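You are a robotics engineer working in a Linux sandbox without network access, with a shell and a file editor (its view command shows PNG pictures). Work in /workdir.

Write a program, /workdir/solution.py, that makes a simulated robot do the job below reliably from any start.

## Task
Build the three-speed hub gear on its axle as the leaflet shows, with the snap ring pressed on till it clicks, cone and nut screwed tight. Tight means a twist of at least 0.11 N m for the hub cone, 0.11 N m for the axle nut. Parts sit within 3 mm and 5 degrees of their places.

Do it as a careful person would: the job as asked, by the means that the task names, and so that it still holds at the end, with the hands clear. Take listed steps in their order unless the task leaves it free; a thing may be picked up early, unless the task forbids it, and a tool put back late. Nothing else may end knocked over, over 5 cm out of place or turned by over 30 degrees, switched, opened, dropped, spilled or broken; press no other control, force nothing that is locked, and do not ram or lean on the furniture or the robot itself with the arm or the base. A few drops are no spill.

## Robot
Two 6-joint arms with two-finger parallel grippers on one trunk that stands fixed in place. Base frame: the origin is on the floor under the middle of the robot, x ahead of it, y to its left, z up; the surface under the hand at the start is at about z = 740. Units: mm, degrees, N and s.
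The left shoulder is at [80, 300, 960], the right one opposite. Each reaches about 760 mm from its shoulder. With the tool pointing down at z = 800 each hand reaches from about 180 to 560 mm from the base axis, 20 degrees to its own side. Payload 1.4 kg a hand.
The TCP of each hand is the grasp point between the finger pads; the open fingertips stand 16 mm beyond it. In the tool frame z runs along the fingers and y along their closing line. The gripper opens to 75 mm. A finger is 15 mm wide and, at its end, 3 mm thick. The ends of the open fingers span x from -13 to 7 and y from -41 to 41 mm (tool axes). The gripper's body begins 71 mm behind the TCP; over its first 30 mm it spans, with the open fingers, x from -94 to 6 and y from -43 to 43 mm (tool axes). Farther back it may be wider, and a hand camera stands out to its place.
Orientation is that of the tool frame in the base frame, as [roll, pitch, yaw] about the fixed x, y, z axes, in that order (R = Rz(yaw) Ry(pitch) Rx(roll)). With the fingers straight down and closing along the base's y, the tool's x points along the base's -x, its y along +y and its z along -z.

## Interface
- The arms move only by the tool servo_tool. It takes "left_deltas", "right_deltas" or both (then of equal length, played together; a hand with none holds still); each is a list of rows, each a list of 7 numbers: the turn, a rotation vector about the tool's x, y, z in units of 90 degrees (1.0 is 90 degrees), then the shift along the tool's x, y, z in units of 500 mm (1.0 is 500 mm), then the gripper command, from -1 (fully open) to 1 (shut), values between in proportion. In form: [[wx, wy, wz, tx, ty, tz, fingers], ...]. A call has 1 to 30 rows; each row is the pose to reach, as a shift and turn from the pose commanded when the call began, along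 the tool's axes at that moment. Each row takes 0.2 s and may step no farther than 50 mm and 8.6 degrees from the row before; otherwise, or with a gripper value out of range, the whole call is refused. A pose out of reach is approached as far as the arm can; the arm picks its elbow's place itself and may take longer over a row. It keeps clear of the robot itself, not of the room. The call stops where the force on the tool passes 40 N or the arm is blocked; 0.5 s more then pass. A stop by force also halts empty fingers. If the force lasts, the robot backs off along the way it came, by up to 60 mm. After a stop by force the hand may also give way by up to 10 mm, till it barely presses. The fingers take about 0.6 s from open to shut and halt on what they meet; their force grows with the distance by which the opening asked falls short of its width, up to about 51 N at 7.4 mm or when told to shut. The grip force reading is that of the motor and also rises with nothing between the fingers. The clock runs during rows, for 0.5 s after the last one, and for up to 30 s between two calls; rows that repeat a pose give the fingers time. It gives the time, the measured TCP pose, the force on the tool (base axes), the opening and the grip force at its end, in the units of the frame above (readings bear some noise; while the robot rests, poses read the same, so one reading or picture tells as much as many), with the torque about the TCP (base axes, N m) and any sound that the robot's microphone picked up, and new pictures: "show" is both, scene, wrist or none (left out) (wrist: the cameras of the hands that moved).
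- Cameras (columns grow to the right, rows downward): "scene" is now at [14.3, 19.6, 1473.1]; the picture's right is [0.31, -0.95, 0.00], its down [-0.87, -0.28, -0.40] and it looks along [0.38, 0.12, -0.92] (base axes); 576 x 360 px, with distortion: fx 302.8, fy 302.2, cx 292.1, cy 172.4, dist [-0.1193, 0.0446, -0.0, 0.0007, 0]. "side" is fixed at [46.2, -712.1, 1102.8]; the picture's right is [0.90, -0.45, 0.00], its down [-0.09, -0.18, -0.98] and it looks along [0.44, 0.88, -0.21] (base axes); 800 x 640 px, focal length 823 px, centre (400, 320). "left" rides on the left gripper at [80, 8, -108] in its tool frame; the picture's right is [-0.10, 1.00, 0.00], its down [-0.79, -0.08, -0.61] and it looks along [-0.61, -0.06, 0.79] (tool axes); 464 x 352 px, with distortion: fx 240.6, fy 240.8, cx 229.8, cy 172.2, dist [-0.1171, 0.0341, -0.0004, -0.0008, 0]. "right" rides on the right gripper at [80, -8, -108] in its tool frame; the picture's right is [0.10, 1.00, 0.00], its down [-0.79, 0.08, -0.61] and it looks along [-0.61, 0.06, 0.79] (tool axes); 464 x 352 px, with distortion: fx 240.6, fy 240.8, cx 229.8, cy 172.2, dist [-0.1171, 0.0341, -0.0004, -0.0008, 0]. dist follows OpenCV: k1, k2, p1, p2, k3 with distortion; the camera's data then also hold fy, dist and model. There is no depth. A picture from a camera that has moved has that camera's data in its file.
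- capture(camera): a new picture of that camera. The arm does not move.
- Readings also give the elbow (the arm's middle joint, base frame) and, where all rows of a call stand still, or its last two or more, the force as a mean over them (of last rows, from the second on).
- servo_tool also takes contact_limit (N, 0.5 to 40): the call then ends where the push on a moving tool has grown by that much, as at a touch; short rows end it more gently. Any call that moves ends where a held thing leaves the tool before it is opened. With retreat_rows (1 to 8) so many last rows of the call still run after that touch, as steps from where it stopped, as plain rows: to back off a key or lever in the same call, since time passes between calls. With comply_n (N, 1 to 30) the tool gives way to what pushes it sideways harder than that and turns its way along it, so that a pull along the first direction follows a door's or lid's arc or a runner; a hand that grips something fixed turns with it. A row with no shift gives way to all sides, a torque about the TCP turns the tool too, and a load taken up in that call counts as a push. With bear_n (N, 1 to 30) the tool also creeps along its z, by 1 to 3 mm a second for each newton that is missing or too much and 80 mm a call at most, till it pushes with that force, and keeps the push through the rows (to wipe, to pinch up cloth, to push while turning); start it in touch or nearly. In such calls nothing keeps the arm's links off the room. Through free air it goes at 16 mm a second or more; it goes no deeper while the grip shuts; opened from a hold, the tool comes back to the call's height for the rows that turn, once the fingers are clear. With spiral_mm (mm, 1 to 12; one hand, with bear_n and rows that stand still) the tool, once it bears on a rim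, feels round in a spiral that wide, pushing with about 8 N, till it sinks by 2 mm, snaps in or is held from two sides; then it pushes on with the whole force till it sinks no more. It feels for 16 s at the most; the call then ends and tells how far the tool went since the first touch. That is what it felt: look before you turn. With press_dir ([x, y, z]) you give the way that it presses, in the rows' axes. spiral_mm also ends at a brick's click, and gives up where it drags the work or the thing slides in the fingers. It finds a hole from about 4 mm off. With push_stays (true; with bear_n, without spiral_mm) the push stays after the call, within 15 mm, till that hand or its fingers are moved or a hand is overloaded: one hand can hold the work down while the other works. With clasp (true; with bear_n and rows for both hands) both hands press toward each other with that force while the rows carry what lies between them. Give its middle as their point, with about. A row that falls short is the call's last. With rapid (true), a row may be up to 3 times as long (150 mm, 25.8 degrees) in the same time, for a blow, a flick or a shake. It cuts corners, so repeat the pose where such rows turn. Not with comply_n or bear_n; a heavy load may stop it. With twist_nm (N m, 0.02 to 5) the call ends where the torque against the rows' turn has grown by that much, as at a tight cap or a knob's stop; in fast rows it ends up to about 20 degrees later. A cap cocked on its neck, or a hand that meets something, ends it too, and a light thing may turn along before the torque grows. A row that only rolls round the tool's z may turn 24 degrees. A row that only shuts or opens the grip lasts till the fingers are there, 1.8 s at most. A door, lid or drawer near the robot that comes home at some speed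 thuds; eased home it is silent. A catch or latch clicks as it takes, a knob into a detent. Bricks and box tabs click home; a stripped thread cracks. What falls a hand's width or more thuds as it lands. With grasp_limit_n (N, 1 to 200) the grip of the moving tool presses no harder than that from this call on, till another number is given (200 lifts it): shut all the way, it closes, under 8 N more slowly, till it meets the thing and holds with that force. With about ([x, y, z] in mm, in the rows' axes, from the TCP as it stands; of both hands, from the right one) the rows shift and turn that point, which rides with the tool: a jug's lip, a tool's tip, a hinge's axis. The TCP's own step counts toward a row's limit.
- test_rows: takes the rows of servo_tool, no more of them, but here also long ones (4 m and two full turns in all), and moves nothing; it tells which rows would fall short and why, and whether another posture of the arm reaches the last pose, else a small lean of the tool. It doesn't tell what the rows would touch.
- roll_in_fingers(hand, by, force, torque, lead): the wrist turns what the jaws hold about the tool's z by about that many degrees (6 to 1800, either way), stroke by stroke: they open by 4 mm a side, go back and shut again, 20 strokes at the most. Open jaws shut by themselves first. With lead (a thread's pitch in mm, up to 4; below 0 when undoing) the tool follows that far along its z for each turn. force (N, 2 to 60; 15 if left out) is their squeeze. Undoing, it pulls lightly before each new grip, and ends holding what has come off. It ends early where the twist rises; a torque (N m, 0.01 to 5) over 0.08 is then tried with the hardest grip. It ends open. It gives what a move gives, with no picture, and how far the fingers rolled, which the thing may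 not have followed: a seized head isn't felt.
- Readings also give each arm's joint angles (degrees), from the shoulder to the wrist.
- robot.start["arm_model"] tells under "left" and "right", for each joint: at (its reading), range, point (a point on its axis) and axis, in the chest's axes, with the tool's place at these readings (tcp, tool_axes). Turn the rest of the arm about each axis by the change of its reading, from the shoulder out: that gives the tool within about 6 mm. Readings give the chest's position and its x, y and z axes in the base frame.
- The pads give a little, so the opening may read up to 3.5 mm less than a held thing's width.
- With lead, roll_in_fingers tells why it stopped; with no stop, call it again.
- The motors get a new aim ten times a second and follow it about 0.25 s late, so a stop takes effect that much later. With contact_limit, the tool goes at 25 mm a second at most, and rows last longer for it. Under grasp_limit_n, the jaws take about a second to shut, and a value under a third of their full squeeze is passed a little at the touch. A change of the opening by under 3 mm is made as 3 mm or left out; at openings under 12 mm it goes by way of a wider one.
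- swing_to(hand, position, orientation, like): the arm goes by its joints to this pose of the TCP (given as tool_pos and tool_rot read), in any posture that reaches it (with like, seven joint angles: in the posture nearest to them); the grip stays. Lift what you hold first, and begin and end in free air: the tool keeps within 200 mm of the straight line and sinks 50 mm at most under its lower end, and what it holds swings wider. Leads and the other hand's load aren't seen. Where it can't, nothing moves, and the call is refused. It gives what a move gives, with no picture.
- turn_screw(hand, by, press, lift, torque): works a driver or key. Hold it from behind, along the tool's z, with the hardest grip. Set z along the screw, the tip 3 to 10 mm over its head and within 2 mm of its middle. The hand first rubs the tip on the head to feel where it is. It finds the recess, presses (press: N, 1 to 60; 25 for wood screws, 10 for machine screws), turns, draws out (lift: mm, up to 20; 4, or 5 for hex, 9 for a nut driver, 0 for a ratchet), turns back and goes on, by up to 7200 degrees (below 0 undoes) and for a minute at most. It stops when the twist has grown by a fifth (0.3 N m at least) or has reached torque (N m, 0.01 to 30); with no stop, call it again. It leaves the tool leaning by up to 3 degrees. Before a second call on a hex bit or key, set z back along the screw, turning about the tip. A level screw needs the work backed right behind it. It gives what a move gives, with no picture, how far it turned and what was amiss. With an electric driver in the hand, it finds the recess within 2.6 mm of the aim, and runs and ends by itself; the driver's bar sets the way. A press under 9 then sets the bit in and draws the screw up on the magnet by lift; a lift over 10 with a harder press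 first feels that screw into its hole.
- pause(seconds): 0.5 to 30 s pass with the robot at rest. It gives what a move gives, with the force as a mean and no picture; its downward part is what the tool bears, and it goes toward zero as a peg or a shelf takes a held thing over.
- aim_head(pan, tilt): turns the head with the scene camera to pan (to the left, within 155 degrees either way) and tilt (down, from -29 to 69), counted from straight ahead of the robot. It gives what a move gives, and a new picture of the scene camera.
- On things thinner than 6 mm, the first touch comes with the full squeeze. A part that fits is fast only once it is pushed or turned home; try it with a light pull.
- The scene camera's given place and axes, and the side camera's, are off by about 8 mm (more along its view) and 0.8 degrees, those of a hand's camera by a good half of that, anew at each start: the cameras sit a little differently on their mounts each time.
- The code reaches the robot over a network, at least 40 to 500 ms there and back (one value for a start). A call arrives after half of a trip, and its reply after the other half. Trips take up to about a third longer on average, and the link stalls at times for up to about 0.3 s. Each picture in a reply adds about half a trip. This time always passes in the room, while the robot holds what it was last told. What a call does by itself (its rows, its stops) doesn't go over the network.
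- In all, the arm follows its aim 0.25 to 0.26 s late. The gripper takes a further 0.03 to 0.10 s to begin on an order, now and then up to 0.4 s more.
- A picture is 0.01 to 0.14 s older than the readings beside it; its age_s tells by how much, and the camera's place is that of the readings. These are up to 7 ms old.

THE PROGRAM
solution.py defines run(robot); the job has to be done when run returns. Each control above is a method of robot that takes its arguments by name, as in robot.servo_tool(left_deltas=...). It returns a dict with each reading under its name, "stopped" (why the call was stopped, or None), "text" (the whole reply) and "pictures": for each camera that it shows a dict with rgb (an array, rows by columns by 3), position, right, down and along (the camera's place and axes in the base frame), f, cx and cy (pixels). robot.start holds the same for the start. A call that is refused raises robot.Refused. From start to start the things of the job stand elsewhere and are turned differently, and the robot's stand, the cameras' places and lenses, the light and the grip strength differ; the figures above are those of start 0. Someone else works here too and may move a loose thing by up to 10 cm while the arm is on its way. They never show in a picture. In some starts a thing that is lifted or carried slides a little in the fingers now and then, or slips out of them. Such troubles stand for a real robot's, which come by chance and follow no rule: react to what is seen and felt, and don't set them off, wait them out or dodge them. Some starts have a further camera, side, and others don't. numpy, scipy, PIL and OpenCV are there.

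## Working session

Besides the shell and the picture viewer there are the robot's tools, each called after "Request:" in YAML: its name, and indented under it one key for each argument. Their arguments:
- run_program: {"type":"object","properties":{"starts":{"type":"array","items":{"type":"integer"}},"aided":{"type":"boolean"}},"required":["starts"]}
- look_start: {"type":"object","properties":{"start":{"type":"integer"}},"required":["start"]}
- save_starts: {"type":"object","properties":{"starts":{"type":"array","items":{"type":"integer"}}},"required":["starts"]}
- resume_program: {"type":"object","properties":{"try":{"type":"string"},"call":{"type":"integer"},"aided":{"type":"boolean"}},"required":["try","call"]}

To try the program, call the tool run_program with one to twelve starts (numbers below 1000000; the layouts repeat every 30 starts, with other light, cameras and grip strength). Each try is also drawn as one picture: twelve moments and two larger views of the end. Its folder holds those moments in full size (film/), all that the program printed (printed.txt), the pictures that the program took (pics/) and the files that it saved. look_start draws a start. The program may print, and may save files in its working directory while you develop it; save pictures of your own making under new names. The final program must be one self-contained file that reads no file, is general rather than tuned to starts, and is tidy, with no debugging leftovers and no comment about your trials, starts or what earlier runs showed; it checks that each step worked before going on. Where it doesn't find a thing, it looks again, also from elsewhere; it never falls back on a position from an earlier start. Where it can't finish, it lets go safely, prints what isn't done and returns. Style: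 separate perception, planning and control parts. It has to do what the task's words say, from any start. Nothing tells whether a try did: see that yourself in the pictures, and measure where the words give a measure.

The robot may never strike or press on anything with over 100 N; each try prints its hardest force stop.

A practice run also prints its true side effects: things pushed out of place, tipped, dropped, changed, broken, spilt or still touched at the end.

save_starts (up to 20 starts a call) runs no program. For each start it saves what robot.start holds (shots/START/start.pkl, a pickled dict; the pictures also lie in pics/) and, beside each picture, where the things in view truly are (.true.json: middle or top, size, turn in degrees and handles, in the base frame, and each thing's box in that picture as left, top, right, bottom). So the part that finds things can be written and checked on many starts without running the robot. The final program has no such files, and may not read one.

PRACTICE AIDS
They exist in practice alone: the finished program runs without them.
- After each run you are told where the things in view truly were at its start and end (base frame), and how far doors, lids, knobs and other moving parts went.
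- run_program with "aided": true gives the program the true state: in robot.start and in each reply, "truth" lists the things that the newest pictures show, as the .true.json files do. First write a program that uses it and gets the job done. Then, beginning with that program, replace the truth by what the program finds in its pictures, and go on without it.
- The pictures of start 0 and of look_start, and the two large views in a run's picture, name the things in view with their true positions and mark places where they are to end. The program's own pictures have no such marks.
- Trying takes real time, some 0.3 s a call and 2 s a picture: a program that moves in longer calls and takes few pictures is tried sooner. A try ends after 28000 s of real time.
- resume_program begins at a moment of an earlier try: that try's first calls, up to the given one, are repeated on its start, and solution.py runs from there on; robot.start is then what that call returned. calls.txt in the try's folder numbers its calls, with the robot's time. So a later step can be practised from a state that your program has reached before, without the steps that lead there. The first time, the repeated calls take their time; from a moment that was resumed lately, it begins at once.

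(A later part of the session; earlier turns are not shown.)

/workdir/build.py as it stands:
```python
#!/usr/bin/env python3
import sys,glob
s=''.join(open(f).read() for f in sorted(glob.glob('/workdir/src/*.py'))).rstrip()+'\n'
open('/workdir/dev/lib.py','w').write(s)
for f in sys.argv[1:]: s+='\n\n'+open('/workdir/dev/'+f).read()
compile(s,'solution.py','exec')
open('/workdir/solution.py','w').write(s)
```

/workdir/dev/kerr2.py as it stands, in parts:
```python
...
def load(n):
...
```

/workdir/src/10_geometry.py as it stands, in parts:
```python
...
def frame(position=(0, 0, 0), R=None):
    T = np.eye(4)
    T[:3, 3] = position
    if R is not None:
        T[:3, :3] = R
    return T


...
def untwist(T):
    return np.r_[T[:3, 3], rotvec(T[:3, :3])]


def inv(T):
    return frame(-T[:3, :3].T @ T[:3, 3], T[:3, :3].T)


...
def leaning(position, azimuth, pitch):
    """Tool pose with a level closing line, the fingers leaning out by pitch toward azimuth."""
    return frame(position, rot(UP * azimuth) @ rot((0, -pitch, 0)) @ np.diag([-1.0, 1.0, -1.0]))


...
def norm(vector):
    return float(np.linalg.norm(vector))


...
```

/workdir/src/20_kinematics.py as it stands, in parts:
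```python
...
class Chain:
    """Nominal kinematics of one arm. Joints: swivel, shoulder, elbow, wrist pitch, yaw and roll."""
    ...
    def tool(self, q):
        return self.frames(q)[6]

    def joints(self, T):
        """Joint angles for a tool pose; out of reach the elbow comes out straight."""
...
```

```bash
cd /workdir && cat src/00_head.py src/10_geometry.py src/20_kinematics.py && cat dev/x_ctl.py
```

```text
"""Builds the three-speed hub gear on its axle."""

import itertools
import math

import cv2
import numpy as np
from scipy.spatial.transform import Rotation

# ---------------------------------------------------------------------------
# Geometry: millimetres and degrees, poses as 4 x 4 matrices
# ---------------------------------------------------------------------------

TABLE = 740.0
UP = np.array([0.0, 0.0, 1.0])


def rot(vector):
    """Rotation matrix of a rotation vector."""
    return cv2.Rodrigues(np.radians(np.asarray(vector, float)))[0]


def rotvec(R):
    """Rotation vector of a rotation matrix."""
    w = np.array([R[2, 1] - R[1, 2], R[0, 2] - R[2, 0], R[1, 0] - R[0, 1]]) / 2
    sine, cosine = np.linalg.norm(w), (np.trace(R) - 1) / 2
    if sine < 1e-4 and cosine < 0:
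        return np.degrees(cv2.Rodrigues(R)[0].ravel())
    return np.degrees(w * (np.arctan2(sine, cosine) / sine if sine > 1e-12 else 1))


def frame(position=(0, 0, 0), R=None):
    T = np.eye(4)
    T[:3, 3] = position
    if R is not None:
        T[:3, :3] = R
    return T


def twist(x):
    """Pose of a shift x[:3] and a rotation vector x[3:]."""
    return frame(x[:3], rot(x[3:6]))


def untwist(T):
    return np.r_[T[:3, 3], rotvec(T[:3, :3])]


def inv(T):
    return frame(-T[:3, :3].T @ T[:3, 3], T[:3, :3].T)


def apply(T, points):
    return np.asarray(points, float) @ T[:3, :3].T + T[:3, 3]


def shifted(T, shift):
    """T moved along the axes of the base frame."""
    return frame(shift) @ T


def raised(T, height):
    return shifted(T, UP * height)


def turned(T, vector, about):
    """T turned by a rotation vector about a point of the base frame."""
    return frame(about, rot(vector)) @ frame(-np.asarray(about, float)) @ T


def between(A, B, part):
    """The pose that lies the given part of the way from A to B."""
    R = A[:3, :3] @ rot(rotvec(A[:3, :3].T @ B[:3, :3]) * part)
    return frame(A[:3, 3] + (B[:3, 3] - A[:3, 3]) * part, R)


def upright(position, yaw=0.0):
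    return frame(position, rot(UP * yaw))


def leaning(position, azimuth, pitch):
    """Tool pose with a level closing line, the fingers leaning out by pitch toward azimuth."""
    return frame(position, rot(UP * azimuth) @ rot((0, -pitch, 0)) @ np.diag([-1.0, 1.0, -1.0]))


def heading(vector):
    return np.degrees(np.arctan2(vector[1], vector[0]))


def direction(azimuth):
    return rot(UP * azimuth)[:, 0]


def yaw_of(T):
    return np.degrees(np.arctan2(T[1, 0] - T[0, 1], T[0, 0] + T[1, 1]))


def tilt_of(T):
    return np.degrees(np.arccos(np.clip(T[2, 2], -1, 1)))


def azimuth_of(tool):
    return heading(tool[:3, 1]) - 90


def wrap(angle, period=360.0):
    return (angle + period / 2) % period - period / 2


def norm(vector):
    return float(np.linalg.norm(vector))


def ngon(radius, corners, phase=0.0, centre=(0, 0)):
    angles = np.radians(phase) + np.arange(corners) * 2 * np.pi / corners
    return np.c_[np.cos(angles), np.sin(angles)] * radius + centre


def rectangle(length, width, centre=(0, 0), yaw=0.0):
    corners = np.array([[1, 1], [-1, 1], [-1, -1], [1, -1]]) * (length / 2, width / 2)
    return corners @ rot(UP * yaw)[:2, :2].T + centre


# ---------------------------------------------------------------------------
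# Kinematics
# ---------------------------------------------------------------------------

class Chain:
    """Nominal kinematics of one arm. Joints: swivel, shoulder, elbow, wrist pitch, yaw and roll."""

    AXES = (2, 1, 1, 1, 0, 2)
    MASSES = np.array([0.0, 1.47, 0.98, 0.47, 0.40, 0.70])

    def __init__(self, model, chest):
        real = [i for i, axis in enumerate(model["axis"]) if norm(axis) > 0.5]
        points = np.array(model["point"])[real] + chest
        axes = np.array(model["axis"])[real]
        tool = frame(np.array(model["tcp"]) + chest, rot(rotvec(np.array(model["tool_axes"]).T)))
        wrist = points[5] + axes[5] * np.dot(points[4] - points[5], axes[5])
        self.base = np.r_[points[0, :2], points[1, 2]]
        self.links = np.zeros((6, 3))
        self.links[0] = self.base
        self.links[1, 0] = norm(points[1] - self.base)
        self.links[2:5, 2] = [norm(points[2] - points[1]), norm(points[3] - points[2]), norm(wrist - points[3])]
        self.tip = -apply(inv(tool), wrist)
        self.centres = np.r_[self.links[1:] / 2, [UP * 0.45 * self.tip[2]]]
        at = self.joints(tool)
        signs = np.sign([np.dot(T[:3, k], a) for T, k, a in zip(self.frames(at), self.AXES, axes)])
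        travel = np.array(model["range"])[real] - np.array(model["at"])[real, None]
        self.limits = np.sort(at[:, None] + signs[:, None] * travel, axis=1)
        self.limits[2, 0] = 0.0

    def frames(self, q):
        """Frames of the six links and of the tool."""
        T, out = np.eye(4), []
        for link, axis, angle in zip(self.links, self.AXES, np.radians(q)):
            i, j = (axis + 1) % 3, (axis + 2) % 3
            step = frame(link)
            step[i, i] = step[j, j] = math.cos(angle)
            step[j, i] = math.sin(angle)
            step[i, j] = -step[j, i]
            T = T @ step
            out.append(T)
        return np.array(out + [T @ frame(self.tip)])

    def tool(self, q):
        return self.frames(q)[6]

    def joints(self, T):
        """Joint angles for a tool pose; out of reach the elbow comes out straight."""
        wrist = T[:3, 3] - T[:3, :3] @ self.tip - self.base
        swivel = math.atan2(wrist[1], wrist[0])
        cos, sin = math.cos(swivel), math.sin(swivel)
        ahead, aside = cos * T[0] + sin * T[1], cos * T[1] - sin * T[0]
        lean = math.atan2(ahead[2], T[2, 2]) % (2 * math.pi)
        upper, fore, hand = self.links[2:5, 2]
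        out = math.hypot(wrist[0], wrist[1]) - self.links[1, 0] - hand * math.sin(lean)
        up = wrist[2] - hand * math.cos(lean)
        elbow = math.acos(min(1, max(-1, (out ** 2 + up ** 2 - upper ** 2 - fore ** 2) / (2 * upper * fore))))
        shoulder = math.atan2(out, up) - math.atan2(fore * math.sin(elbow), upper + fore * math.cos(elbow))
        yaw = -math.asin(min(1, max(-1, aside[2])))
        return np.degrees([swivel, shoulder, elbow, lean - shoulder - elbow, yaw, math.atan2(aside[0], aside[1])])

    def margin(self, q):
        """Degrees between the joints and their nearest limit."""
        return min((q - self.limits[:, 0]).min(), (self.limits[:, 1] - q).min())

    def axes(self, frames):
        return frames[np.arange(6), :3, self.AXES]

    def gravity(self, q):
        """Torque (N m) of the arm's own weight about each joint."""
        frames = self.frames(q)
        centres = np.einsum("nij,nj->ni", frames[:6, :3, :3], self.centres) + frames[:6, :3, 3]
        mass = np.cumsum(self.MASSES[::-1])[::-1]
        moment = np.cumsum((centres * self.MASSES[:, None])[::-1], axis=0)[::-1] - mass[:, None] * frames[:6, :3, 3]
        axes = self.axes(frames)
        return 9.81e-3 * (moment[:, 0] * axes[:, 1] - moment[:, 1] * axes[:, 0])

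    def torques(self, q, force, moment=(0, 0, 0)):
        """Joint torques (N m) with which the TCP exerts a force and a moment."""
        frames = self.frames(q)
        levers = (frames[6, :3, 3] - frames[:6, :3, 3]) / 1000
        return (self.axes(frames) * (np.cross(levers, force) + moment)).sum(1)


import pickle
np.set_printoptions(precision=2,suppress=True,linewidth=200)
LOG=[]
def run(robot):
  for side,sg in(('left',1),('right',-1)):
    ch=Chain(robot.start['arm_model'][side],np.array([0,0,960.]))
    def read(r): return frame(r[side+'_tool_pos'],Rotation.from_euler('xyz',r[side+'_tool_rot'],degrees=True).as_matrix())
    S={}
    def swing(T):
        r=robot.swing_to(hand=side,position=list(T[:3,3]),orientation=list(Rotation.from_matrix(T[:3,:3]).as_euler('xyz',degrees=True)));S['c']=T;S['r']=r;return r
    def send(Ts,tag,g=1,**kw):
        rows=[[*(x[3:]/90),*(x[:3]/500),g] for x in (untwist(inv(S['c'])@T) for T in Ts)]
        r=robot.servo_tool(**{side+'_deltas':[[float(a) for a in x] for x in rows]},show='none',**kw);S['c']=Ts[-1];S['r']=r
        LOG.append((side,tag,ch.joints(S['c']),ch.joints(read(r)),read(r),r[side+'_wrist_force'],r[side+'_wrist_torque'],r['clock']))
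        if r['stopped']:print(r['stopped']);S['c']=read(r)
        return r
    T0=leaning([520,130*sg,930],-20*sg,42)
    r=swing(T0);print(side,'swing',ch.joints(T0)-ch.joints(read(r)),r['clock'],[k for k in r if side not in k])
    send([T0]*4,'shut')
    hi=np.array([.1,.3,.3,.55,.5,.6]);lo=-hi.copy()
    rng=np.random.default_rng(0)
    for i in range(14):
        T=shifted(T0,rng.uniform(-1,1,3)*(8 if i%4==0 else 2));qd=ch.joints(T);es=[]
        for it in range(3):
            q=ch.joints(read(S['r']));e=qd-q;lag=ch.joints(S['c'])-q
            want=np.where(e>0,hi,lo);w=np.clip(np.abs(e)/.04,0,1);qc=qd+lag+(want-lag)*w
            r=send([between(S['c'],ch.tool(qc),.5),ch.tool(qc),ch.tool(qc)],'fine');q2=ch.joints(read(r));l2=qc-q2
            hi=np.where(e>.04,hi+.7*(l2-hi),hi);lo=np.where(e<-.04,lo+.7*(l2-lo),lo)
            es.append(read(r)[:3,3]-T[:3,3])
        r=robot.pause(seconds=3);S['r']=r
        print(*es,'drift',read(r)[:3,3]-T[:3,3]-es[-1])
    print(lo,hi)
    for p,P in((42,[480,-10] if sg>0 else [300,-420]),(10,[400,380] if sg>0 else [300,-420])):
        if sg>0: P=[440,390]
        T0=leaning([*P,800],heading(np.array(P)-ch.base[:2]),p)
        swing(raised(T0,100));send([raised(T0,100-10*k) for k in range(1,11)],'down')
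        for z in range(-20,-100,-5):
            r=send([raised(T0,z+2),raised(T0,z),raised(T0,z)],'press%d'%p)
            if sg>0:print(p,z,read(r)[:3,3],LOG[-1][2]-LOG[-1][3],r[side+'_wrist_force'],r[side+'_wrist_torque'])
        send([raised(T0,z) for z in range(-80,100,20)],'up')
    swing(leaning([350,350*sg,950],0,20))
  pickle.dump(LOG,open('log.pkl','wb'))
```

```bash
cd /workdir && python3 - <<'E'
import json,glob,numpy as np
for s in range(30):
    things={}
    for f in glob.glob(f'shots/{s}/pics/*.true.json'):
        d=json.load(open(f))
        if s==0 and 'scene' in f: print(str(d)[:900])
        L=d if isinstance(d,list) else d.get('things',d)
        for t in L:
            things[(t['name'])]=t.get('middle') or t.get('top')
    P=np.array([v[:2] for v in things.values()])
    print(s,len(P),[int(np.linalg.norm(P-p,axis=1).min()) for p in ([440,390],[300,-420])])
E
cat dev/vis.py
```

```text
{'time_s': 0.0, 'things': [{'name': 'planet cage', 'centre': [369.0, 134.0, 749.0], 'size': [56.0, 56.0, 18.0], 'yaw': -79.0, 'tilt': 0, 'foot_top_z': [740.0, 758.0], 'box': [283, 146, 304, 166]}, {'name': 'pinion pin', 'centre': [384.0, -37.0, 764.0], 'size': [5.0, 5.0, 28.0], 'yaw': -88.0, 'tilt': 0, 'foot_top_z': [750.0, 778.0]}, {'name': 'planet pinion', 'centre': [455.0, 141.0, 745.0], 'size': [15.0, 15.0, 10.0], 'yaw': 22.0, 'tilt': 0, 'foot_top_z': [740.0, 750.0], 'box': [297, 126, 303, 133]}, {'name': 'pinion pin', 'centre': [385.0, -77.0, 764.0], 'size': [5.0, 5.0, 28.0], 'yaw': -88.0, 'tilt': 0, 'foot_top_z': [750.0, 778.0]}, {'name': 'planet pinion', 'centre': [498.0, 298.0, 745.0], 'size': [15.0, 15.0, 10.0], 'yaw': 144.0, 'tilt': 0, 'foot_top_z': [740.0, 750.0], 'box': [250, 101, 256, 108]}, {'name': 'pinion pin', 'centre': [387.0, -117.0, 764.0], 'size':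 [5.0, 5.0, 28.0], '
import numpy as np, cv2
def rot(v): return cv2.Rodrigues(np.radians(np.asarray(v,float)))[0]
def rotvec(R):
    w=np.array([R[2,1]-R[1,2],R[0,2]-R[2,0],R[1,0]-R[0,1]])/2; s=np.linalg.norm(w); c=(np.trace(R)-1)/2
    if s<1e-4 and c<0: return np.degrees(cv2.Rodrigues(R)[0].ravel())
    return np.degrees(w*(np.arctan2(s,c)/s if s>1e-12 else 1))
def frame(p=(0,0,0),R=None):
    T=np.eye(4);T[:3,3]=p
    if R is not None:T[:3,:3]=R
    return T
def twist(x): return frame(x[:3],rot(x[3:6]))
def untwist(T): return np.r_[T[:3,3],rotvec(T[:3,:3])]
def inv(T): return frame(-T[:3,:3].T@T[:3,3],T[:3,:3].T)
def app(T,P): return np.asarray(P,float)@T[:3,:3].T+T[:3,3]
def upright(x,y,z,yaw=0): return frame((x,y,z),rot((0,0,yaw)))
def ngon(r,n,phase=0,c=(0,0)):
    a=np.radians(phase)+np.arange(n)*2*np.pi/n; return np.c_[np.cos(a),np.sin(a)]*r+c
def rect(a,b,c=(0,0),yaw=0): return np.array([[a,b],[-a,b],[-a,-b],[a,-b]])/2@rot((0,0,yaw))[:2,:2].T+c
class Shape:
    def __init__(s,step=2.,counts=None):
        s.step=step;s.P=np.zeros((0,3));s.T=np.zeros((0,3));s.rods=[];s.cyls=[];s.hulls=[];s.counts=[];s.given=counts;s.tag=np.zeros(0,int);s.ntag=0
    def n(s,L,m):
        k=max(m,int(round(L/s.step))) if s.given is None else s.given[len(s.counts)]
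        s.counts.append(k);return k
    def add(s,P,T): s.P=np.r_[s.P,P];s.T=np.r_[s.T,T];s.tag=np.r_[s.tag,[s.ntag]*len(P)];s.ntag+=1;return s
    def line(s,a,b):
        a=np.array(a,float);d=b-a;L=np.linalg.norm(d);n=s.n(L,2)
        return s.add(a+np.outer((np.arange(n)+.5)/n,d),np.tile(d/L,(n,1)))
    def circle(s,r,z,c=(0,0)):
        n=s.n(2*np.pi*r,12);u=ngon(1,n)
        return s.add(np.c_[u*r+c,[z]*n],np.c_[-u[:,1],u[:,0],[0]*n])
    def outline(s,poly,z):
        for a,b in zip(poly,np.roll(poly,-1,0)): s.line(np.r_[a,z],np.r_[b,z])
        return s
    def cyl(s,r,z0,z1,c=(0,0),top=True,bottom=True,side=True):
        s.cyls.append((*c,r,z0,z1))
        if side:s.rods.append((*c,r,z0,z1,s.n(z1-z0,3)))
        if top:s.circle(r,z1,c)
        if bottom:s.circle(r,z0,c)
        return s
    def prism(s,poly,z0,z1,bottom=True,side=True):
        e=np.roll(poly,-1,0)-poly;N=np.c_[e[:,1],-e[:,0],0*e[:,0]];N/=np.linalg.norm(N,axis=1)[:,None]
        s.hulls.append((np.r_[N,[[0,0,1],[0,0,-1]]],np.r_[(N[:,:2]*poly).sum(1),z1,-z0]))
        s.outline(poly,z1)
        if bottom:s.outline(poly,z0)
        if side:
            for a in poly:s.line(np.r_[a,z0],np.r_[a,z1])
        return s
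    def edges(s,eye):
        P=[s.P];T=[s.T];G=[s.tag]
        for i,(x,y,r,z0,z1,n) in enumerate(s.rods):
            d=eye[:2]-(x,y);D=np.hypot(*d);a=np.arctan2(d[1],d[0]);b=np.arccos(min(r/D,1));z=z0+(np.arange(n)+.5)/n*(z1-z0)
            for j,t in enumerate((a+b,a-b)):
                P.append(np.c_[[x+r*np.cos(t)]*n,[y+r*np.sin(t)]*n,z]);T.append(np.tile([0,0,1.],(n,1)));G.append([s.ntag+2*i+j]*n)
        return np.concatenate(P),np.concatenate(T),np.concatenate(G)
    def hides(s,P,eye,grow=-.25):
        D=eye-P;hid=np.zeros(len(P),bool)
        with np.errstate(all='ignore'):
            for x,y,r,z0,z1 in s.cyls:
                o=P[:,:2]-(x,y);a=(D[:,:2]**2).sum(1);b=(o*D[:,:2]).sum(1);q=np.sqrt(b*b-a*((o*o).sum(1)-(r+grow)**2))
                u,v=(z0-grow-P[:,2])/D[:,2],(z1+grow-P[:,2])/D[:,2]
                hid|=np.maximum(np.maximum((-b-q)/a,np.minimum(u,v)),0)<np.minimum(np.minimum((-b+q)/a,np.maximum(u,v)),1)
            for N,d in s.hulls:
                k=D@N.T;t=(d+grow-P@N.T)/k
                hid|=np.where(k<0,t,0).max(1,initial=0)<np.where(k>=0,t,1).min(1,initial=1)
        return hid
class View:
    def __init__(s,p):
        s.rgb=p['rgb'];s.img=cv2.GaussianBlur(p['rgb'].astype(np.float32),(0,0),.6)
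        s.f=np.array([p['f'],p.get('fy',p['f'])]);s.c=np.array([p['cx'],p['cy']]);s.dist=np.array(p.get('dist',[0]*5),float)
        u,_,v=np.linalg.svd(np.array([p['right'],p['down'],p['along']],float).T);s.T=frame(p['position'],u@v)
        s.mask=np.zeros(s.rgb.shape[:2],np.uint8)
    def pix(s,C):
        z=np.maximum(C[:,2],1);x=C[:,0]/z;y=C[:,1]/z;r=x*x+y*y;k1,k2,p1,p2,k3=s.dist;g=1+r*(k1+r*(k2+r*k3))
        return np.c_[x*g+2*p1*x*y+p2*(r+2*x*x),y*g+p1*(r+2*y*y)+2*p2*x*y]*s.f+s.c
    def free(s,uv,m=3):
        H,W=s.mask.shape;ok=(uv[:,0]>m)&(uv[:,1]>m)&(uv[:,0]<W-1-m)&(uv[:,1]<H-1-m)
        i=np.where(ok[:,None],uv+.5,0).astype(int);return ok&(s.mask[i[:,1],i[:,0]]==0)
    def sample(s,uv):
        return cv2.remap(s.img,uv[...,0].astype(np.float32),uv[...,1].astype(np.float32),cv2.INTER_LINEAR,borderMode=cv2.BORDER_REPLICATE)
def visible(view,shape,T,others=()):
    eye=inv(T)[:3,3];P,D,G=shape.edges(eye);C=app(T,P);uv=view.pix(C)
    ok=view.free(uv)&~shape.hides(P,eye)&(C[:,2]>20)
    for o,To in others:
        M=inv(To);ok&=~o.hides(app(M,C),M[:3,3],.5)
    t=view.pix(app(T,P+.5*D))-uv;L=np.linalg.norm(t,axis=1);t/=L[:,None]+1e-9
    return ok,P,uv,np.c_[-t[:,1],t[:,0]],L*C[:,2]/view.f[0]*2,G
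def seek(view,uv,n,reach):
    k=np.arange(-reach-1,reach+1.01,.5);t=np.c_[n[:,1],-n[:,0]]
    line=uv[:,None]+k[None,:,None]*n[:,None]
    I=sum(view.sample(line+o*t[:,None]) for o in(-.8,0,.8))/3
    g=np.linalg.norm(I[:,2:]-I[:,:-2],axis=2);k=k[1:-1]
    g=cv2.blur(g,(3,1))
    peak=(g[:,1:-1]>=g[:,:-2])&(g[:,1:-1]>g[:,2:])
    sc=np.sqrt(g[:,1:-1])*peak*np.exp(-.5*(k[1:-1]/(.7*reach))**2);j=sc.argmax(1)+1;i=np.arange(len(j))
    a,b,c=g[i,j-1],g[i,j],g[i,j+1];off=k[j]+.25*(a-c)/np.minimum(a-2*b+c,-1e-6)
    return off,np.where(sc.max(1)>0,b,0)
def fitpose(view,shape,T,sig,reaches=(8,5,3,2,2),others=()):
    x=np.zeros(6);sig=np.array(sig,float)
    for reach in reaches:
        ok,P,uv,n,fs,G=visible(view,shape,T@twist(x),others);P,uv,n,fs=P[ok],uv[ok],n[ok],fs[ok]
        if len(P)<8:return None
        off,g=seek(view,uv,n,reach);m=uv+n*off[:,None];w0=np.clip((g-2)/10,0,1)*np.minimum(1,fs*1.5)
        f=lambda x:((view.pix(app(T@twist(x),P))-m)*n).sum(1)
        r=f(x);J=np.array([(f(x+d)-r)/1e-2 for d in np.eye(6)*1e-2]).T;dx=np.zeros(6)
        for sc in(reach,reach/2,reach/3,reach/4):
            w=w0/(1+((r+J@dx)/sc)**2)**2;H=J.T@(J*w[:,None])
            dx=-np.linalg.solve(H+np.diag(1/sig**2),J.T@(w*r)+x/sig**2)
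        x+=dx;r=r+J@dx
    return T@twist(x),H,((np.abs(r)<.8)*w0).sum()/len(r),len(r)
def draw(view,items,scale=2,img=None):
    m=cv2.resize(view.rgb,None,fx=scale,fy=scale,interpolation=cv2.INTER_CUBIC) if img is None else img
    for i,(s,T) in enumerate(items):
        ok,P,uv,*_=visible(view,s,T,[o for j,o in enumerate(items) if j!=i])
        for u in uv[ok]:cv2.circle(m,tuple((((u+.5)*scale-.5)*16).astype(int)),8,(255,0,0) if i%2==0 else (255,0,255),-1,cv2.LINE_AA,4)
    return m
def search(view,shape,T,span,step=2):
    """best image shift of the shape's edges"""
    ok,P,uv,n,fs,G=visible(view,shape,T);uv,n=uv[ok],n[ok]
    if len(uv)<20:return T,0
    gx=cv2.Sobel(view.img,-1,1,0)/8;gy=cv2.Sobel(view.img,-1,0,1)/8
    k=np.arange(-span,span+1,step);S=np.stack(np.meshgrid(k,k),-1).reshape(-1,1,2);U=(uv+S).astype(np.float32)
    a=cv2.remap(gx,U[...,0],U[...,1],cv2.INTER_LINEAR);b=cv2.remap(gy,U[...,0],U[...,1],cv2.INTER_LINEAR)
    nn=np.linalg.norm(a*n[:,0,None]+b*n[:,1,None],axis=2);tt=np.linalg.norm(a*n[:,1,None]-b*n[:,0,None],axis=2)
    sc=((nn-tt)/(nn+tt+6)).mean(1);j=sc.argmax();s=S[j,0]/view.f
    return frame(R=rot(np.degrees([-s[1],s[0],0])))@T,sc[j]Traceback (most recent call last):
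  File "<stdin>", line 10, in <module>
TypeError: 'NoneType' object is not subscriptable
```

View /workdir/start0/pics/000_scene.png

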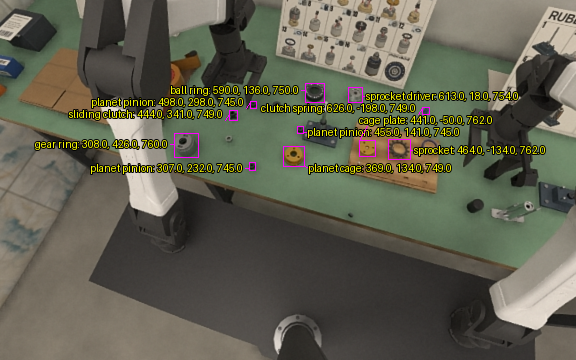

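```bash
cd /workdir && python3 - <<'E'
import json,glob,numpy as np
for s in range(30):
    P=[]
    for f in glob.glob(f'shots/{s}/pics/*.true.json'):
        P+=[t['centre'][:2] for t in json.load(open(f))['things']]
    P=np.array(P)
    print(s,len(P),[int(np.linalg.norm(P-p,axis=1).min()) for p in ([440,390],[300,-420])],end='; ')
E
cat dev/mont.py dev/geo2.py dev/fing.py dev/dimfit.py dev/kerr2.py
```

```text
0 64 [49, 315]; 1 64 [52, 277]; 2 64 [143, 168]; 3 64 [213, 145]; 4 64 [106, 207]; 5 64 [146, 284]; 6 64 [153, 192]; 7 64 [60, 313]; 8 64 [444, 14]; 9 64 [31, 255]; 10 64 [64, 226]; 11 64 [106, 255]; 12 64 [46, 239]; 13 64 [89, 111]; 14 64 [52, 352]; 15 64 [94, 326]; 16 64 [103, 178]; 17 64 [72, 218]; 18 64 [17, 192]; 19 64 [166, 45]; 20 64 [67, 344]; 21 64 [100, 406]; 22 64 [109, 277]; 23 64 [92, 161]; 24 64 [47, 171]; 25 64 [75, 278]; 26 64 [158, 191]; 27 64 [52, 325]; 28 64 [68, 114]; 29 64 [157, 104]; import sys
from PIL import Image
def mont(files,cols,out,scale=1,rot=0,crop=None):
    ims=[Image.open(f).convert('RGB') if isinstance(f,str) else Image.fromarray(f) for f in files]
    if crop: ims=[m.crop(crop) for m in ims]
    ims=[m.rotate(rot,expand=True) for m in ims]
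    ims=[m.resize((int(m.width*scale),int(m.height*scale)),Image.LANCZOS) for m in ims]
    W=max(m.width for m in ims);H=max(m.height for m in ims)
    o=Image.new('RGB',(W*cols,H*((len(ims)+cols-1)//cols)))
    for i,m in enumerate(ims): o.paste(m,((i%cols)*W,(i//cols)*H))
    o.save(out)
from geo1 import *
from dimfit import *
OUT=pickle.load(open('fix0.pkl','rb'));Ls={n:pickle.load(open(f'../runs/008_start{n}/log.pkl','rb'))[1] for n in(22,3,10)}
def fixture(d,counts=None):
    s=Shape(2.5,counts);g=type('d',(),d)
    s.prism(rect(g.pa,g.pb),0,g.ph).prism(rect(g.ba,g.bb),g.ph,g.bh).cyl(g.cr,g.bh,g.ch).cyl(g.sr,g.ch,g.sh).cyl(g.gr,g.sh,g.gh,bottom=False).cyl(g.ar,g.gh,g.ah,bottom=False,top=False).circle(g.tr,g.th).circle(g.ar,g.t0)
    for c in rect(2*g.bx,2*g.by): s.circle(g.br,g.bt,c)
    return s
D.update(tr=4,th=146.5,t0=116,ah=145)
if __name__=='__main__':
  allobs=[];ids=[]
  for n in Ls:
    obs=[]
    for m,i,T,q in OUT:
        if m==n and q>.45:
            l=Ls[n][i];v=View(l['r']['pictures'][l['side']]);fingermask(v,l['side']);obs.append((v,T));ids.append((n,i))
    d,obs=dimfit(fixture,D,obs,fixed=('pb','ah'),iters=5);allobs+=obs
  d,obs=dimfit(fixture,d,allobs,fixed=('pb','ah'),iters=3)
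  sh=fixture(d);R=[]
  for (n,i),(v,T) in zip(ids,obs):
    o=fitpose(v,sh,T,[20,20,20,5,5,5],(2,2));R.append((n,i,*o))
  pickle.dump((d,R),open('fix1.pkl','wb'))
from vis import *
import pickle
from kin import rpy
from mont import mont
from scipy.optimize import least_squares
np.set_printoptions(precision=2,suppress=True,linewidth=200)
# outline of one finger: (x, y beyond the half opening, z)
D=dict(ax=6.5,ay=0,az=16,at=1.8,kx=6.5,ky=8,kz=-11,ox=8,oy=24,oz=-48,cx=-6,cz=16,dx=-18,dz=0,dy=0,ex=-36,ez=-22,ey=0,fx=-56,fz=-40,fy=0,bx=8,by=2,bz=-50)
def fingers(d,w,counts=None):
    g=type('d',(),d);s=Shape(2,counts)
    for sg in(1,-1):
        f=lambda x,y,z:(x,sg*(y+w/2),z)
        for chain in([f(g.ax,g.ay+g.at,g.az),f(g.kx,g.ky,g.kz),f(g.ox,g.oy,g.oz)],[f(g.ax,g.ay,g.az),f(g.cx,g.ay,g.cz),f(g.dx,g.dy,g.dz),f(g.ex,g.ey,g.ez),f(g.fx,g.fy,g.fz)],[f(g.ax,g.ay,g.az),f(g.bx,g.by,g.bz)],[f(g.ax,g.ay,g.az),f(g.ax,g.ay+g.at,g.az)]):
            for a,b in zip(chain,chain[1:]):s.line(a,b)
    return s
def toolview(r,side):
    v=View(r['pictures'][side]);M=inv(frame(r[side+'_tool_pos'],rpy(r[side+'_tool_rot'])))@v.T;return v,M
if __name__=='__main__':
    s,L=pickle.load(open('../runs/007_start22/log.pkl','rb'))
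    G=[]
    for side in('right','left'):
        own=[l for l in L if l['tag']=='own' and l['side']==side]
        G.append([(toolview(l['r'],side)[0],w) for l,w in zip(own,(75,56.25,37.5,18.75))]);G[-1]=[G[-1],inv(toolview(own[0]['r'],side)[1])]
    for i in range(40):
        s=pickle.load(open(f'../shots/{i}/start.pkl','rb'))
        for side in('right','left'):
            v,M=toolview(s,side);G.append([[(v,75)],inv(M)])
    for g in G:
        v,w=g[0][0];g.append(g[1].copy());g[1]=search(v,fingers(D,75),g[1],24,1)[0]
    keys=[k for k in D if k not in('dz','ez','fz','bz','oz')];D0=dict(D)
    sig=np.array([4,4,4,.5,.5,.5])
    for it,reach in enumerate((5,5,4,3,3,2,2,2,2)):
        A=np.eye(len(keys))/9;b=np.array([(D[k]-D0[k])/9 for k in keys]);keep=[]
        S={w:fingers(D,w) for w in(75,56.25,37.5,18.75)};alt={w:[fingers({**D,k:D[k]+.02},w,S[w].counts) for k in keys] for w in S}
        for g in G:
            T=g[1];Js=[];Ks=[];rs=[];ws=[]
            for v,w in g[0]:
                ok,P,uv,n,fs,_=visible(v,S[w],T);P,uv,n=P[ok],uv[ok],n[ok];off,gg=seek(v,uv,n,reach)
                rs.append(-off);ws.append(np.clip((gg-2)/10,0,1)/(1+(off/(reach/2))**2)**2*(4 if len(g[0])>1 else 1))
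                Js.append(np.array([((v.pix(app(twist(d)@T,P))-uv)*n).sum(1)/1e-2 for d in np.eye(6)*1e-2]).T)
                Ks.append(np.array([((v.pix(app(T,a.P[ok]))-uv)*n).sum(1)/.02 for a in alt[w]]).T)
            J,K,r,w=map(np.concatenate,(Js,Ks,rs,ws));x=untwist(T@inv(g[2]))
            Hi=np.linalg.inv(J.T@(J*w[:,None])+np.diag(1/sig**2));B=K.T@(J*w[:,None]);e=J.T@(w*r)+x/sig**2
            A+=K.T@(K*w[:,None])-B@Hi@B.T;b+=K.T@(w*r)-B@Hi@e;keep.append((Hi,B,e,np.sqrt((w*r*r).sum()/w.sum())))
        d=-np.linalg.solve(A,b)
        for k,x in zip(keys,d):D[k]+=x
        for g,(Hi,B,e,_) in zip(G,keep):g[1]=twist(-Hi@(e+B.T@d))@g[1]
    print('dict('+','.join(f'{k}={v:.2f}' for k,v in D.items())+')',np.mean([k[3] for k in keep]))
    X=np.array([untwist(g[2]@inv(g[1])) for g in G]);print(X[:2],X.mean(0),X.std(0),np.abs(X).max(0))
    ims=[draw(G[a][0][b][0],[(fingers(D,G[a][0][b][1]),G[a][1])],3)[390:900,250:1150][::-1,::-1] for a,b in((0,0),(0,3),(1,1),(9,0))]
    mont(ims,2,'../pics/a.png')
from vis import *
def dimfit(build,D,obs,sig=[20,20,20,5,5,5],fixed=(),iters=4,reach=2,dsig=2.):
    D=dict(D);keys=[k for k in D if k not in fixed];obs=[list(o) for o in obs];sig=np.array(sig,float)
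    for it in range(iters):
        sh=build(D);alt=[build({**D,k:D[k]+.02},sh.counts) for k in keys]
        A=np.eye(len(keys))/dsig**2;b=np.zeros(len(keys));rs=[]
        for o in obs:
            v=o[0];f=fitpose(v,sh,o[1],sig,(reach+1,reach))
            if f is None:continue
            T=o[1]=f[0];ok,P,uv,n,fs,G=visible(v,sh,T);P,uv,n,fs=P[ok],uv[ok],n[ok],fs[ok]
            off,g=seek(v,uv,n,reach);r=-off;w=np.clip((g-2)/10,0,1)*np.minimum(1,fs*1.5)/(1+(r/(reach/2.5))**2)**2
            J=np.array([((v.pix(app(T@twist(d),P))-uv)*n).sum(1)/1e-2 for d in np.eye(6)*1e-2]).T
            eye=inv(T)[:3,3];K=np.array([((v.pix(app(T,a.edges(eye)[0][ok]))-uv)*n).sum(1)/.02 for a in alt]).T
            Hi=np.linalg.inv(J.T@(J*w[:,None])+np.diag(1/sig**2));B=K.T@(J*w[:,None])
            A+=K.T@(K*w[:,None])-B@Hi@B.T;b+=K.T@(w*r)-B@Hi@(J.T@(w*r));rs.append(np.sqrt((w*r*r).sum()/w.sum()))
        d=-np.linalg.solve(A,b)
        for k,x in zip(keys,d):D[k]+=x
    print('rms',np.mean(rs).round(3),'dict('+','.join(f'{k}={v:.2f}' for k,v in D.items())+')')
    return D,obs
from vis import *
import pickle,sys
from kin import Kin,rpy
from scipy.optimize import least_squares
from scipy.spatial.transform import Rotation as Rot
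np.set_printoptions(precision=2,suppress=True,linewidth=200)
d,R=pickle.load(open('fix1.pkl','rb'))
def fkv(k,Q):
    N=len(Q);T=np.tile(np.eye(4),(N,1,1));Ts=[]
    for i in range(6):
        M=np.tile(np.eye(4),(N,1,1));M[:,:3,:3]=Rot.from_rotvec(np.radians(Q[:,i]-k.at[i])[:,None]*k.ax[i]).as_matrix();M[:,:3,3]=k.pt[i]-M[:,:3,:3]@k.pt[i]
        T=T@M;Ts.append(T)
    return T@frame(k.p0,k.R0),Ts
def grav(k,Q):
    T,Ts=fkv(k,Q);coms=[k.pt[0],(k.pt[1]+k.pt[2])/2,(k.pt[2]+k.pt[3])/2,(k.pt[3]+k.pt[4])/2,k.pt[5],k.pt[5]+[0,0,-45]];ms=[.1,1.47,.98,.47,.4,.7]
    C=[t[:,:3,:3]@c+t[:,:3,3] for t,c in zip(Ts,coms)];out=[]
    for i in range(6):
        a=Ts[i][:,:3,:3]@k.ax[i];p=Ts[i][:,:3,:3]@k.pt[i]+Ts[i][:,:3,3]
        out.append(sum((np.cross(C[j]-p,[0,0,-9.81e-3*ms[j]])*a).sum(1) for j in range(i,6)))
    return np.array(out).T
def tw(E): return np.c_[E[:,:3,3],np.degrees(Rot.from_matrix(E[:,:3,:3]).as_rotvec())]
def load(n):
  s,L=pickle.load(open(f'../runs/008_start{n}/log.pkl','rb'));A={}
  for side in('left','right'):
    k=Kin(s,side);O=[]
    for m,i,T,H,q,c in R:
        if m==n and L[i]['side']==side and q>.6:
            r=L[i]['r'];tool=frame(r[side+'_tool_pos'],rpy(r[side+'_tool_rot']));v=View(r['pictures'][side])
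            qq=k.ik(tool[:3,3],tool[:3,:3],np.array(r[side+'_joint angles'])[k.idx])[0]
            qc=k.ik(*L[i]['cmd'],qq)[0]
            O.append((qq,tool,inv(tool)@v.T,T,np.linalg.cholesky(np.linalg.inv(np.linalg.inv(H+1e-3*np.eye(6))*.25+np.diag([.04]*3+[.0025]*3))).T,qc-qq))
    Q,tool,M,T,W,lag=map(np.array,zip(*O));M=M[0]@twist(tw(inv(M[0])@M).mean(0))
    A[side]=(k,Q,M,T,W,lag,grav(k,Q))
  return A
SIG=dict(off=[3]*6,mount=[5]*3+[.5]*3,flex=[1e-3,.2,.2,.5,.5,.5],back=[.5]*6,gain=[1]*6,base=[2]*3+[.3]*3,tip=[3]*3+[2]*3,sg=[.5]*6,sin=[.5]*6,cos=[.5]*6)
def solve(A,F,terms,show=False):
    def res(x,raw=False):
        out=[];j=4
        for side,(k,Q,M,T,W,lag,G) in A.items():
            P={t:np.zeros(6) for t in SIG}
            for t in terms:P[t]=x[j:j+6]*SIG[t];j+=6
            dq=P['off']+P['flex']*G+P['back']*np.tanh(lag/.15)+P['gain']*(Q-k.at)/57+P['sg']*np.tanh(G/.05)+P['sin']*np.sin(np.radians(Q)*2)+P['cos']*np.cos(np.radians(Q)*2)
            B=frame(k.pt[0]);C=B@twist(P['base'])@inv(B)@fkv(k,Q+dq)[0]@twist(P['tip'])@M@twist(P['mount'])
            T2=T.copy();T2[:,:3,3]*=1+x[3]/100
            e=tw(np.linalg.inv(C@T2)@upright(x[0],x[1],740,x[2]))
            out.append(e if raw else np.einsum('nij,nj->ni',W,e))
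        return np.concatenate(out) if raw else np.r_[np.concatenate(out).ravel(),x[3:]]
    r=least_squares(res,np.r_[F,0,0,np.zeros(12*len(terms))],loss='soft_l1')
    print(terms,'cost %.0f'%r.cost,res(r.x,True).std(0),r.x[:4])
    if show:
        for i,t in enumerate(terms):print('   ',t,r.x[4+6*i:10+6*i]*SIG[t],r.x[4+6*(i+len(terms)):10+6*(i+len(terms))]*SIG[t])
if __name__=='__main__':
  for n,F in((22,(410,80)),(3,(414,-71)),(10,(464,81))):
    A=load(n);print(n)
    for ex in([],['flex'],['back'],['gain'],['base'],['sg']):solve(A,F,['off','mount']+ex)
    solve(A,F,['off','mount','flex','back','gain','base','sg'],True)
```

Request:
run_program:
  starts: [26]

```text
start 26: the program crashed; ended at 122 s after 76 calls; force stops 0; side effects: spares gun is still touched; picture: runs/009_start26/film.png
truly, at the start (base frame, mm): planet cage middle [299.0, -166.0, 749.0], turned -143.0 degrees; planet pinion middle [325.0, 40.0, 745.0], turned -127.0 degrees; pinion pin middle [483.0, -239.0, 764.0], turned -105.0 degrees; planet pinion middle [580.0, 58.0, 745.0], turned 49.0 degrees; pinion pin middle [472.0, -277.0, 764.0], turned -105.0 degrees; planet pinion middle [477.0, 236.0, 745.0], turned -98.0 degrees; cage plate middle [545.0, -230.0, 762.0], turned -65.0 degrees; sliding clutch middle [330.0, 99.0, 749.0], turned -148.0 degrees; gear ring middle [564.0, -20.0, 760.0], turned -90.0 degrees; clutch spring middle [537.0, -498.0, 749.0], turned -68.0 degrees; pawl middle [490.0, -482.0, 747.0], turned 67.0 degrees; pawl middle [498.0, -144.0, 742.0], turned -94.0 degrees; ball ring middle [558.0, 175.0, 750.0], turned -103.0 degrees; sprocket driver middle [380.0, -44.0, 754.0], turned -59.0 degrees; sprocket middle [541.0,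 -316.0, 762.0], turned -95.0 degrees; hub ball race middle [488.0, -385.0, 762.0], turned -105.0 degrees
truly, at the end (base frame, mm): planet cage middle [299.0, -166.0, 749.0], turned -143.0 degrees; planet pinion middle [325.0, 40.0, 745.0], turned -127.0 degrees; pinion pin middle [483.0, -239.0, 764.0], turned -105.0 degrees; planet pinion middle [580.0, 58.0, 745.0], turned 49.0 degrees; pinion pin middle [472.0, -277.0, 764.0], turned -105.0 degrees; planet pinion middle [477.0, 236.0, 745.0], turned -98.0 degrees; cage plate middle [545.0, -230.0, 762.0], turned -65.0 degrees; sliding clutch middle [330.0, 99.0, 749.0], turned -148.0 degrees; gear ring middle [564.0, -20.0, 760.0], turned -90.0 degrees; clutch spring middle [537.0, -498.0, 749.0], turned -68.0 degrees; pawl middle [490.0, -482.0, 747.0], turned 67.0 degrees; pawl middle [498.0, -144.0, 742.0], turned -94.0 degrees; ball ring middle [558.0, 175.0, 750.0], turned -103.0 degrees; sprocket driver middle [380.0, -44.0, 754.0], turned -59.0 degrees; sprocket middle [541.0, -316.0, 762.0], turned -95.0 degrees; hub ball race middle [488.0, -385.0, 762.0], turned -105.0 degrees
 -0.81 -0.58 -0.66] [-0.05  0.18  0.05  0.65  0.38  0.31]
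42 -20 [473.4 399.5 809.7] [-0.11  0.94  0.71  7.86  0.21 -0.36] [0.0, 0.4, 12.6] [0.05, -0.04, -0.04]
42 -25 [478.4 399.8 809. ] [-0.01  0.95  0.72  9.33  0.18 -0.3 ] [-1.2, 0.0, 14.4] [0.04, -0.08, 0.01]
42 -30 [481.6 400.4 808.4] [ 0.01  1.24  0.6  10.36  0.2  -0.28] [-0.3, 0.0, 15.4] [0.06, -0.11, -0.04]
42 -35 [486.6 400.7 807. ] [ 0.1   1.05  0.72 11.83  0.18 -0.23] [-0.6, 0.1, 16.4] [0.04, -0.08, -0.01]
42 -40 [489.8 401.8 805.6] [ 0.04  1.16  0.8  12.65  0.12 -0.26] [-0.7, -0.1, 17.1] [0.03, -0.12, -0.03]
42 -45 [493.6 402.9 805. ] [ 0.    1.29  0.88 13.63  0.09 -0.28] [-1.0, 0.2, 18.7] [0.05, -0.13, 0.01]
42 -50 [498.1 404.4 804.5] [-0.04  1.24  1.03 14.92  0.14 -0.25] [-0.6, -0.4, 19.7] [0.05, -0.14, -0.01]
42 -55 [500.5 404.9 802.8] [ 0.02  1.38  0.98 15.74  0.29 -0.22] [-0.4, 1.1, 19.2] [0.02, -0.15, -0.02]
42 -60 [503.  405.3 799.9] [ 0.01  1.3   1.1  16.4   0.19 -0.27] [0.7, -0.3, 20.5] [0.0, -0.17, 0.0]
42 -65 [503.1 412.5 797.1] [-0.21  1.24  0.99 17.37  1.99 -0.32] [0.2, 3.0, 20.1] [-0.02, -0.2, -0.01]
42 -70 [505.5 414.5 796.5] [-0.24  1.49  0.99 18.12  2.37 -0.38] [0.3, 3.3, 20.2] [0.05, -0.22, 0.03]
42 -75 [508.  415.6 795.2] [-0.26  1.59  0.97 19.05  2.45 -0.43] [-0.3, 3.7, 22.5] [0.01, -0.21, 0.03]
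42 -80 [510.1 416.5 794.6] [-0.27  1.99  0.95 19.47  2.55 -0.47] [-0.4, 4.7, 22.1] [0.04, -0.22, 0.01]
42 -85 [513.8 418.2 793.7] [-0.3   1.97  1.22 20.33  2.73 -0.51] [-0.5, 3.4, 23.9] [0.04, -0.23, 0.02]
stopped in row 3 (left hand): the arm was blocked (hand on something outside); the commanded pose is now the measured one
42 -90 [524.7 421.4 806.5] [-0.35  2.52  1.5  23.7   2.78 -0.58] [-0.1, 0.2, 5.8] [0.01, -0.02, -0.01]
Traceback (most recent call last):
  File "solution.py", line 244, in run
    r=send([raised(T0,z+2),raised(T0,z),raised(T0,z)],'press%d'%p)
  File "solution.py", line 219, in send
    r=robot.servo_tool(**{side+'_deltas':[[float(a) for a in x] for x in rows]},show='none',**kw);S['c']=Ts[-1];S['r']=r
Refused: row 1 steps farther than a row can; nothing moved
```

```bash
cd /workdir && cat runs/009_start26/printed.txt | head -24; head -20 runs/009_start26/calls.txt | cut -c1-200
```

```text
left swing [-0.05 -0.34  0.31 -3.28 -0.07 -0.41] 1.0 ['stopped', 'text', 'clock', 'right_tool_pos', 'right_tool_rot', 'right_wrist_force', 'right_wrist_torque', 'right_opening', 'right_gripper_force', 'right_joint angles', 'right_elbow', 'chest position', 'chest axes', 'head pan, tilt', 'pictures']
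[-1.59 -0.22 -2.26] [0.11 1.28 0.04] [ 0.51 -0.72  1.24] drift [ 0.1 -0.1  0.1]
[-0.37  0.05 -0.15] [-0.67  0.05 -0.45] [-0.17  0.45 -0.55] drift [0.  0.  0.1]
[-1.03  0.68 -0.17] [-0.33 -0.32  0.33] [ 0.27  0.88 -0.47] drift [0.2 0.  0.1]
[-0.64 -0.56 -1.11] [ 1.26 -0.56  1.19] [ 2.16 -0.46  2.59] drift [-0.2 -0.2  0. ]
[ 0.38 -1.24  0.73] [1.28 0.36 0.93] [-0.12  0.06 -0.37] drift [-0.1  0.1  0. ]
[-0.9   0.15 -0.47] [ 1.1  -0.25  1.33] [1.1  0.15 1.73] drift [-0.1  0.1 -0.1]
[-0.7   0.81 -0.71] [-1.7   0.81 -2.21] [ 0.4  -0.89  1.49] drift [0.8 0.  0.6]
[-0.7  -2.08  0.91] [-1.3   1.22 -2.49] [1.1  0.22 0.61] drift [-0.1 -0.3  0.1]
[-1.05 -0.14 -1.36] [ 0.05  0.66 -0.66] [-0.05 -0.44  0.74] drift [-0.1  0.   0. ]
[-1.02 -0.14  0.4 ] [0.08 1.66 0.3 ] [-0.12 -0.44 -0.8 ] drift [0.2 0.  0.1]
[ 0.35 -0.66 -0.14] [ 0.95 -0.36 -0.24] [-0.35  0.24 -0.04] drift [ 0.2 -0.1  0.4]
[-0.29 -1.5   0.26] [0.61 0.9  0.46] [-1.69  1.7  -2.84] drift [-0.1  0.   0. ]
[ 0.43  0.57 -0.34] [-1.07  1.47 -0.44] [-0.67  0.17 -0.04] drift [ 0.2 -0.1  0.1]
[-0.73  0.31 -0.39] [-0.13  0.71 -1.39] [-0.13 -0.19 -0.39] drift [0.  0.  0.2]
[-0.15 -0.12 -0.31 -0.81 -0.58 -0.66] [-0.05  0.18  0.05  0.65  0.38  0.31]
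42 -20 [473.4 399.5 809.7] [-0.11  0.94  0.71  7.86  0.21 -0.36] [0.0, 0.4, 12.6] [0.05, -0.04, -0.04]
42 -25 [478.4 399.8 809. ] [-0.01  0.95  0.72  9.33  0.18 -0.3 ] [-1.2, 0.0, 14.4] [0.04, -0.08, 0.01]
42 -30 [481.6 400.4 808.4] [ 0.01  1.24  0.6  10.36  0.2  -0.28] [-0.3, 0.0, 15.4] [0.06, -0.11, -0.04]
42 -35 [486.6 400.7 807. ] [ 0.1   1.05  0.72 11.83  0.18 -0.23] [-0.6, 0.1, 16.4] [0.04, -0.08, -0.01]
42 -40 [489.8 401.8 805.6] [ 0.04  1.16  0.8  12.65  0.12 -0.26] [-0.7, -0.1, 17.1] [0.03, -0.12, -0.03]
42 -45 [493.6 402.9 805. ] [ 0.    1.29  0.88 13.63  0.09 -0.28] [-1.0, 0.2, 18.7] [0.05, -0.13, 0.01]
42 -50 [498.1 404.4 804.5] [-0.04  1.24  1.03 14.92  0.14 -0.25] [-0.6, -0.4, 19.7] [0.05, -0.14, -0.01]
42 -55 [500.5 404.9 802.8] [ 0.02  1.38  0.98 15.74  0.29 -0.22] [-0.4, 1.1, 19.2] [0.02, -0.15, -0.02]
1 1.0 s swing_to
2 2.8 s servo_tool
3 3.9 s servo_tool
4 5.2 s servo_tool
5 6.3 s servo_tool
6 9.9 s pause
7 11.0 s servo_tool
8 12.2 s servo_tool
9 13.3 s servo_tool
10 16.9 s pause
11 18.0 s servo_tool
12 19.2 s servo_tool
13 20.3 s servo_tool
14 23.9 s pause
15 25.0 s servo_tool
16 26.2 s servo_tool
17 27.4 s servo_tool
18 31.0 s pause
19 32.1 s servo_tool
20 33.3 s servo_tool
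```

```bash
cd /workdir
cat > dev/x_ctl.py <<'E'
import pickle
np.set_printoptions(precision=2,suppress=True,linewidth=200)
LOG=[]
def run(robot):
    sides=('left','right');sg=dict(left=1,right=-1)
    ch={s:Chain(robot.start['arm_model'][s],np.array([0,0,960.])) for s in sides}
    def read(r,s): return frame(r[s+'_tool_pos'],Rotation.from_euler('xyz',r[s+'_tool_rot'],degrees=True).as_matrix())
    C={};S={}
    def send(Q,tag):
        kw={s+'_deltas':[[float(a) for a in (*(x[3:]/90),*(x[:3]/500),1)] for x in (untwist(inv(C[s])@ch[s].tool(q)) for q in Q[s])] for s in sides}
        r=robot.servo_tool(**kw,show='none');S['r']=r
        for s in sides:C[s]=ch[s].tool(Q[s][-1])
        LOG.append((tag,{s:(np.array(Q[s]),ch[s].joints(read(r,s)),r[s+'_joint angles'],r[s+'_wrist_force'],r[s+'_wrist_torque']) for s in sides},r['clock']))
        if r['stopped']:print(r['stopped'])
    def ramp(goal,n,tag,hold=1):
        Q={}
        for s in sides:
            a=ch[s].joints(C[s]);Q[s]=[a+(goal[s]-a)*min(1,(k+1)/n) for k in range(n+hold)]
        send(Q,tag)
    for s in sides:
        T=leaning([520,150*sg[s],930],-20*sg[s],42 if s=='left' else 25)
        robot.swing_to(hand=s,position=list(T[:3,3]),orientation=list(Rotation.from_matrix(T[:3,:3]).as_euler('xyz',degrees=True)));C[s]=T
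    q0={s:ch[s].joints(C[s]) for s in sides}
    ramp(q0,4,'shut')
    rng=np.random.default_rng(0)
    band=np.array([.1,.3,.3,.55,.5,.6])
    for n in(1,3,8):
        for i in range(25):
            d=rng.choice([-1,1],6)*(band+rng.uniform(0,.5,6))
            ramp({s:q0[s]+d for s in sides},n,f'r{n}')
    for i in range(12):
        d=rng.uniform(-3,3,6);ramp({s:q0[s]+d for s in sides},3,'away')
        A=[(-1)**k*band*a for k,a in enumerate(np.linspace(1.8,.4,8))]
        send({s:[q0[s]+d*.5,q0[s]]+[q0[s]+a for a in A for _ in range(1+i%2)]+[q0[s]]*2 for s in sides},f'dither{i%2}')
    for i in range(12):
        d=rng.uniform(-3,3,6);ramp({s:q0[s]+d for s in sides},3,'away')
        ramp({s:q0[s]-2.5*band-.2 for s in sides},3,'pre')
        ramp(q0,6,'mono')
    pickle.dump((LOG,q0),open('log.pkl','wb'))
E
./build.py x_ctl.py
```

```text
(no output)
```

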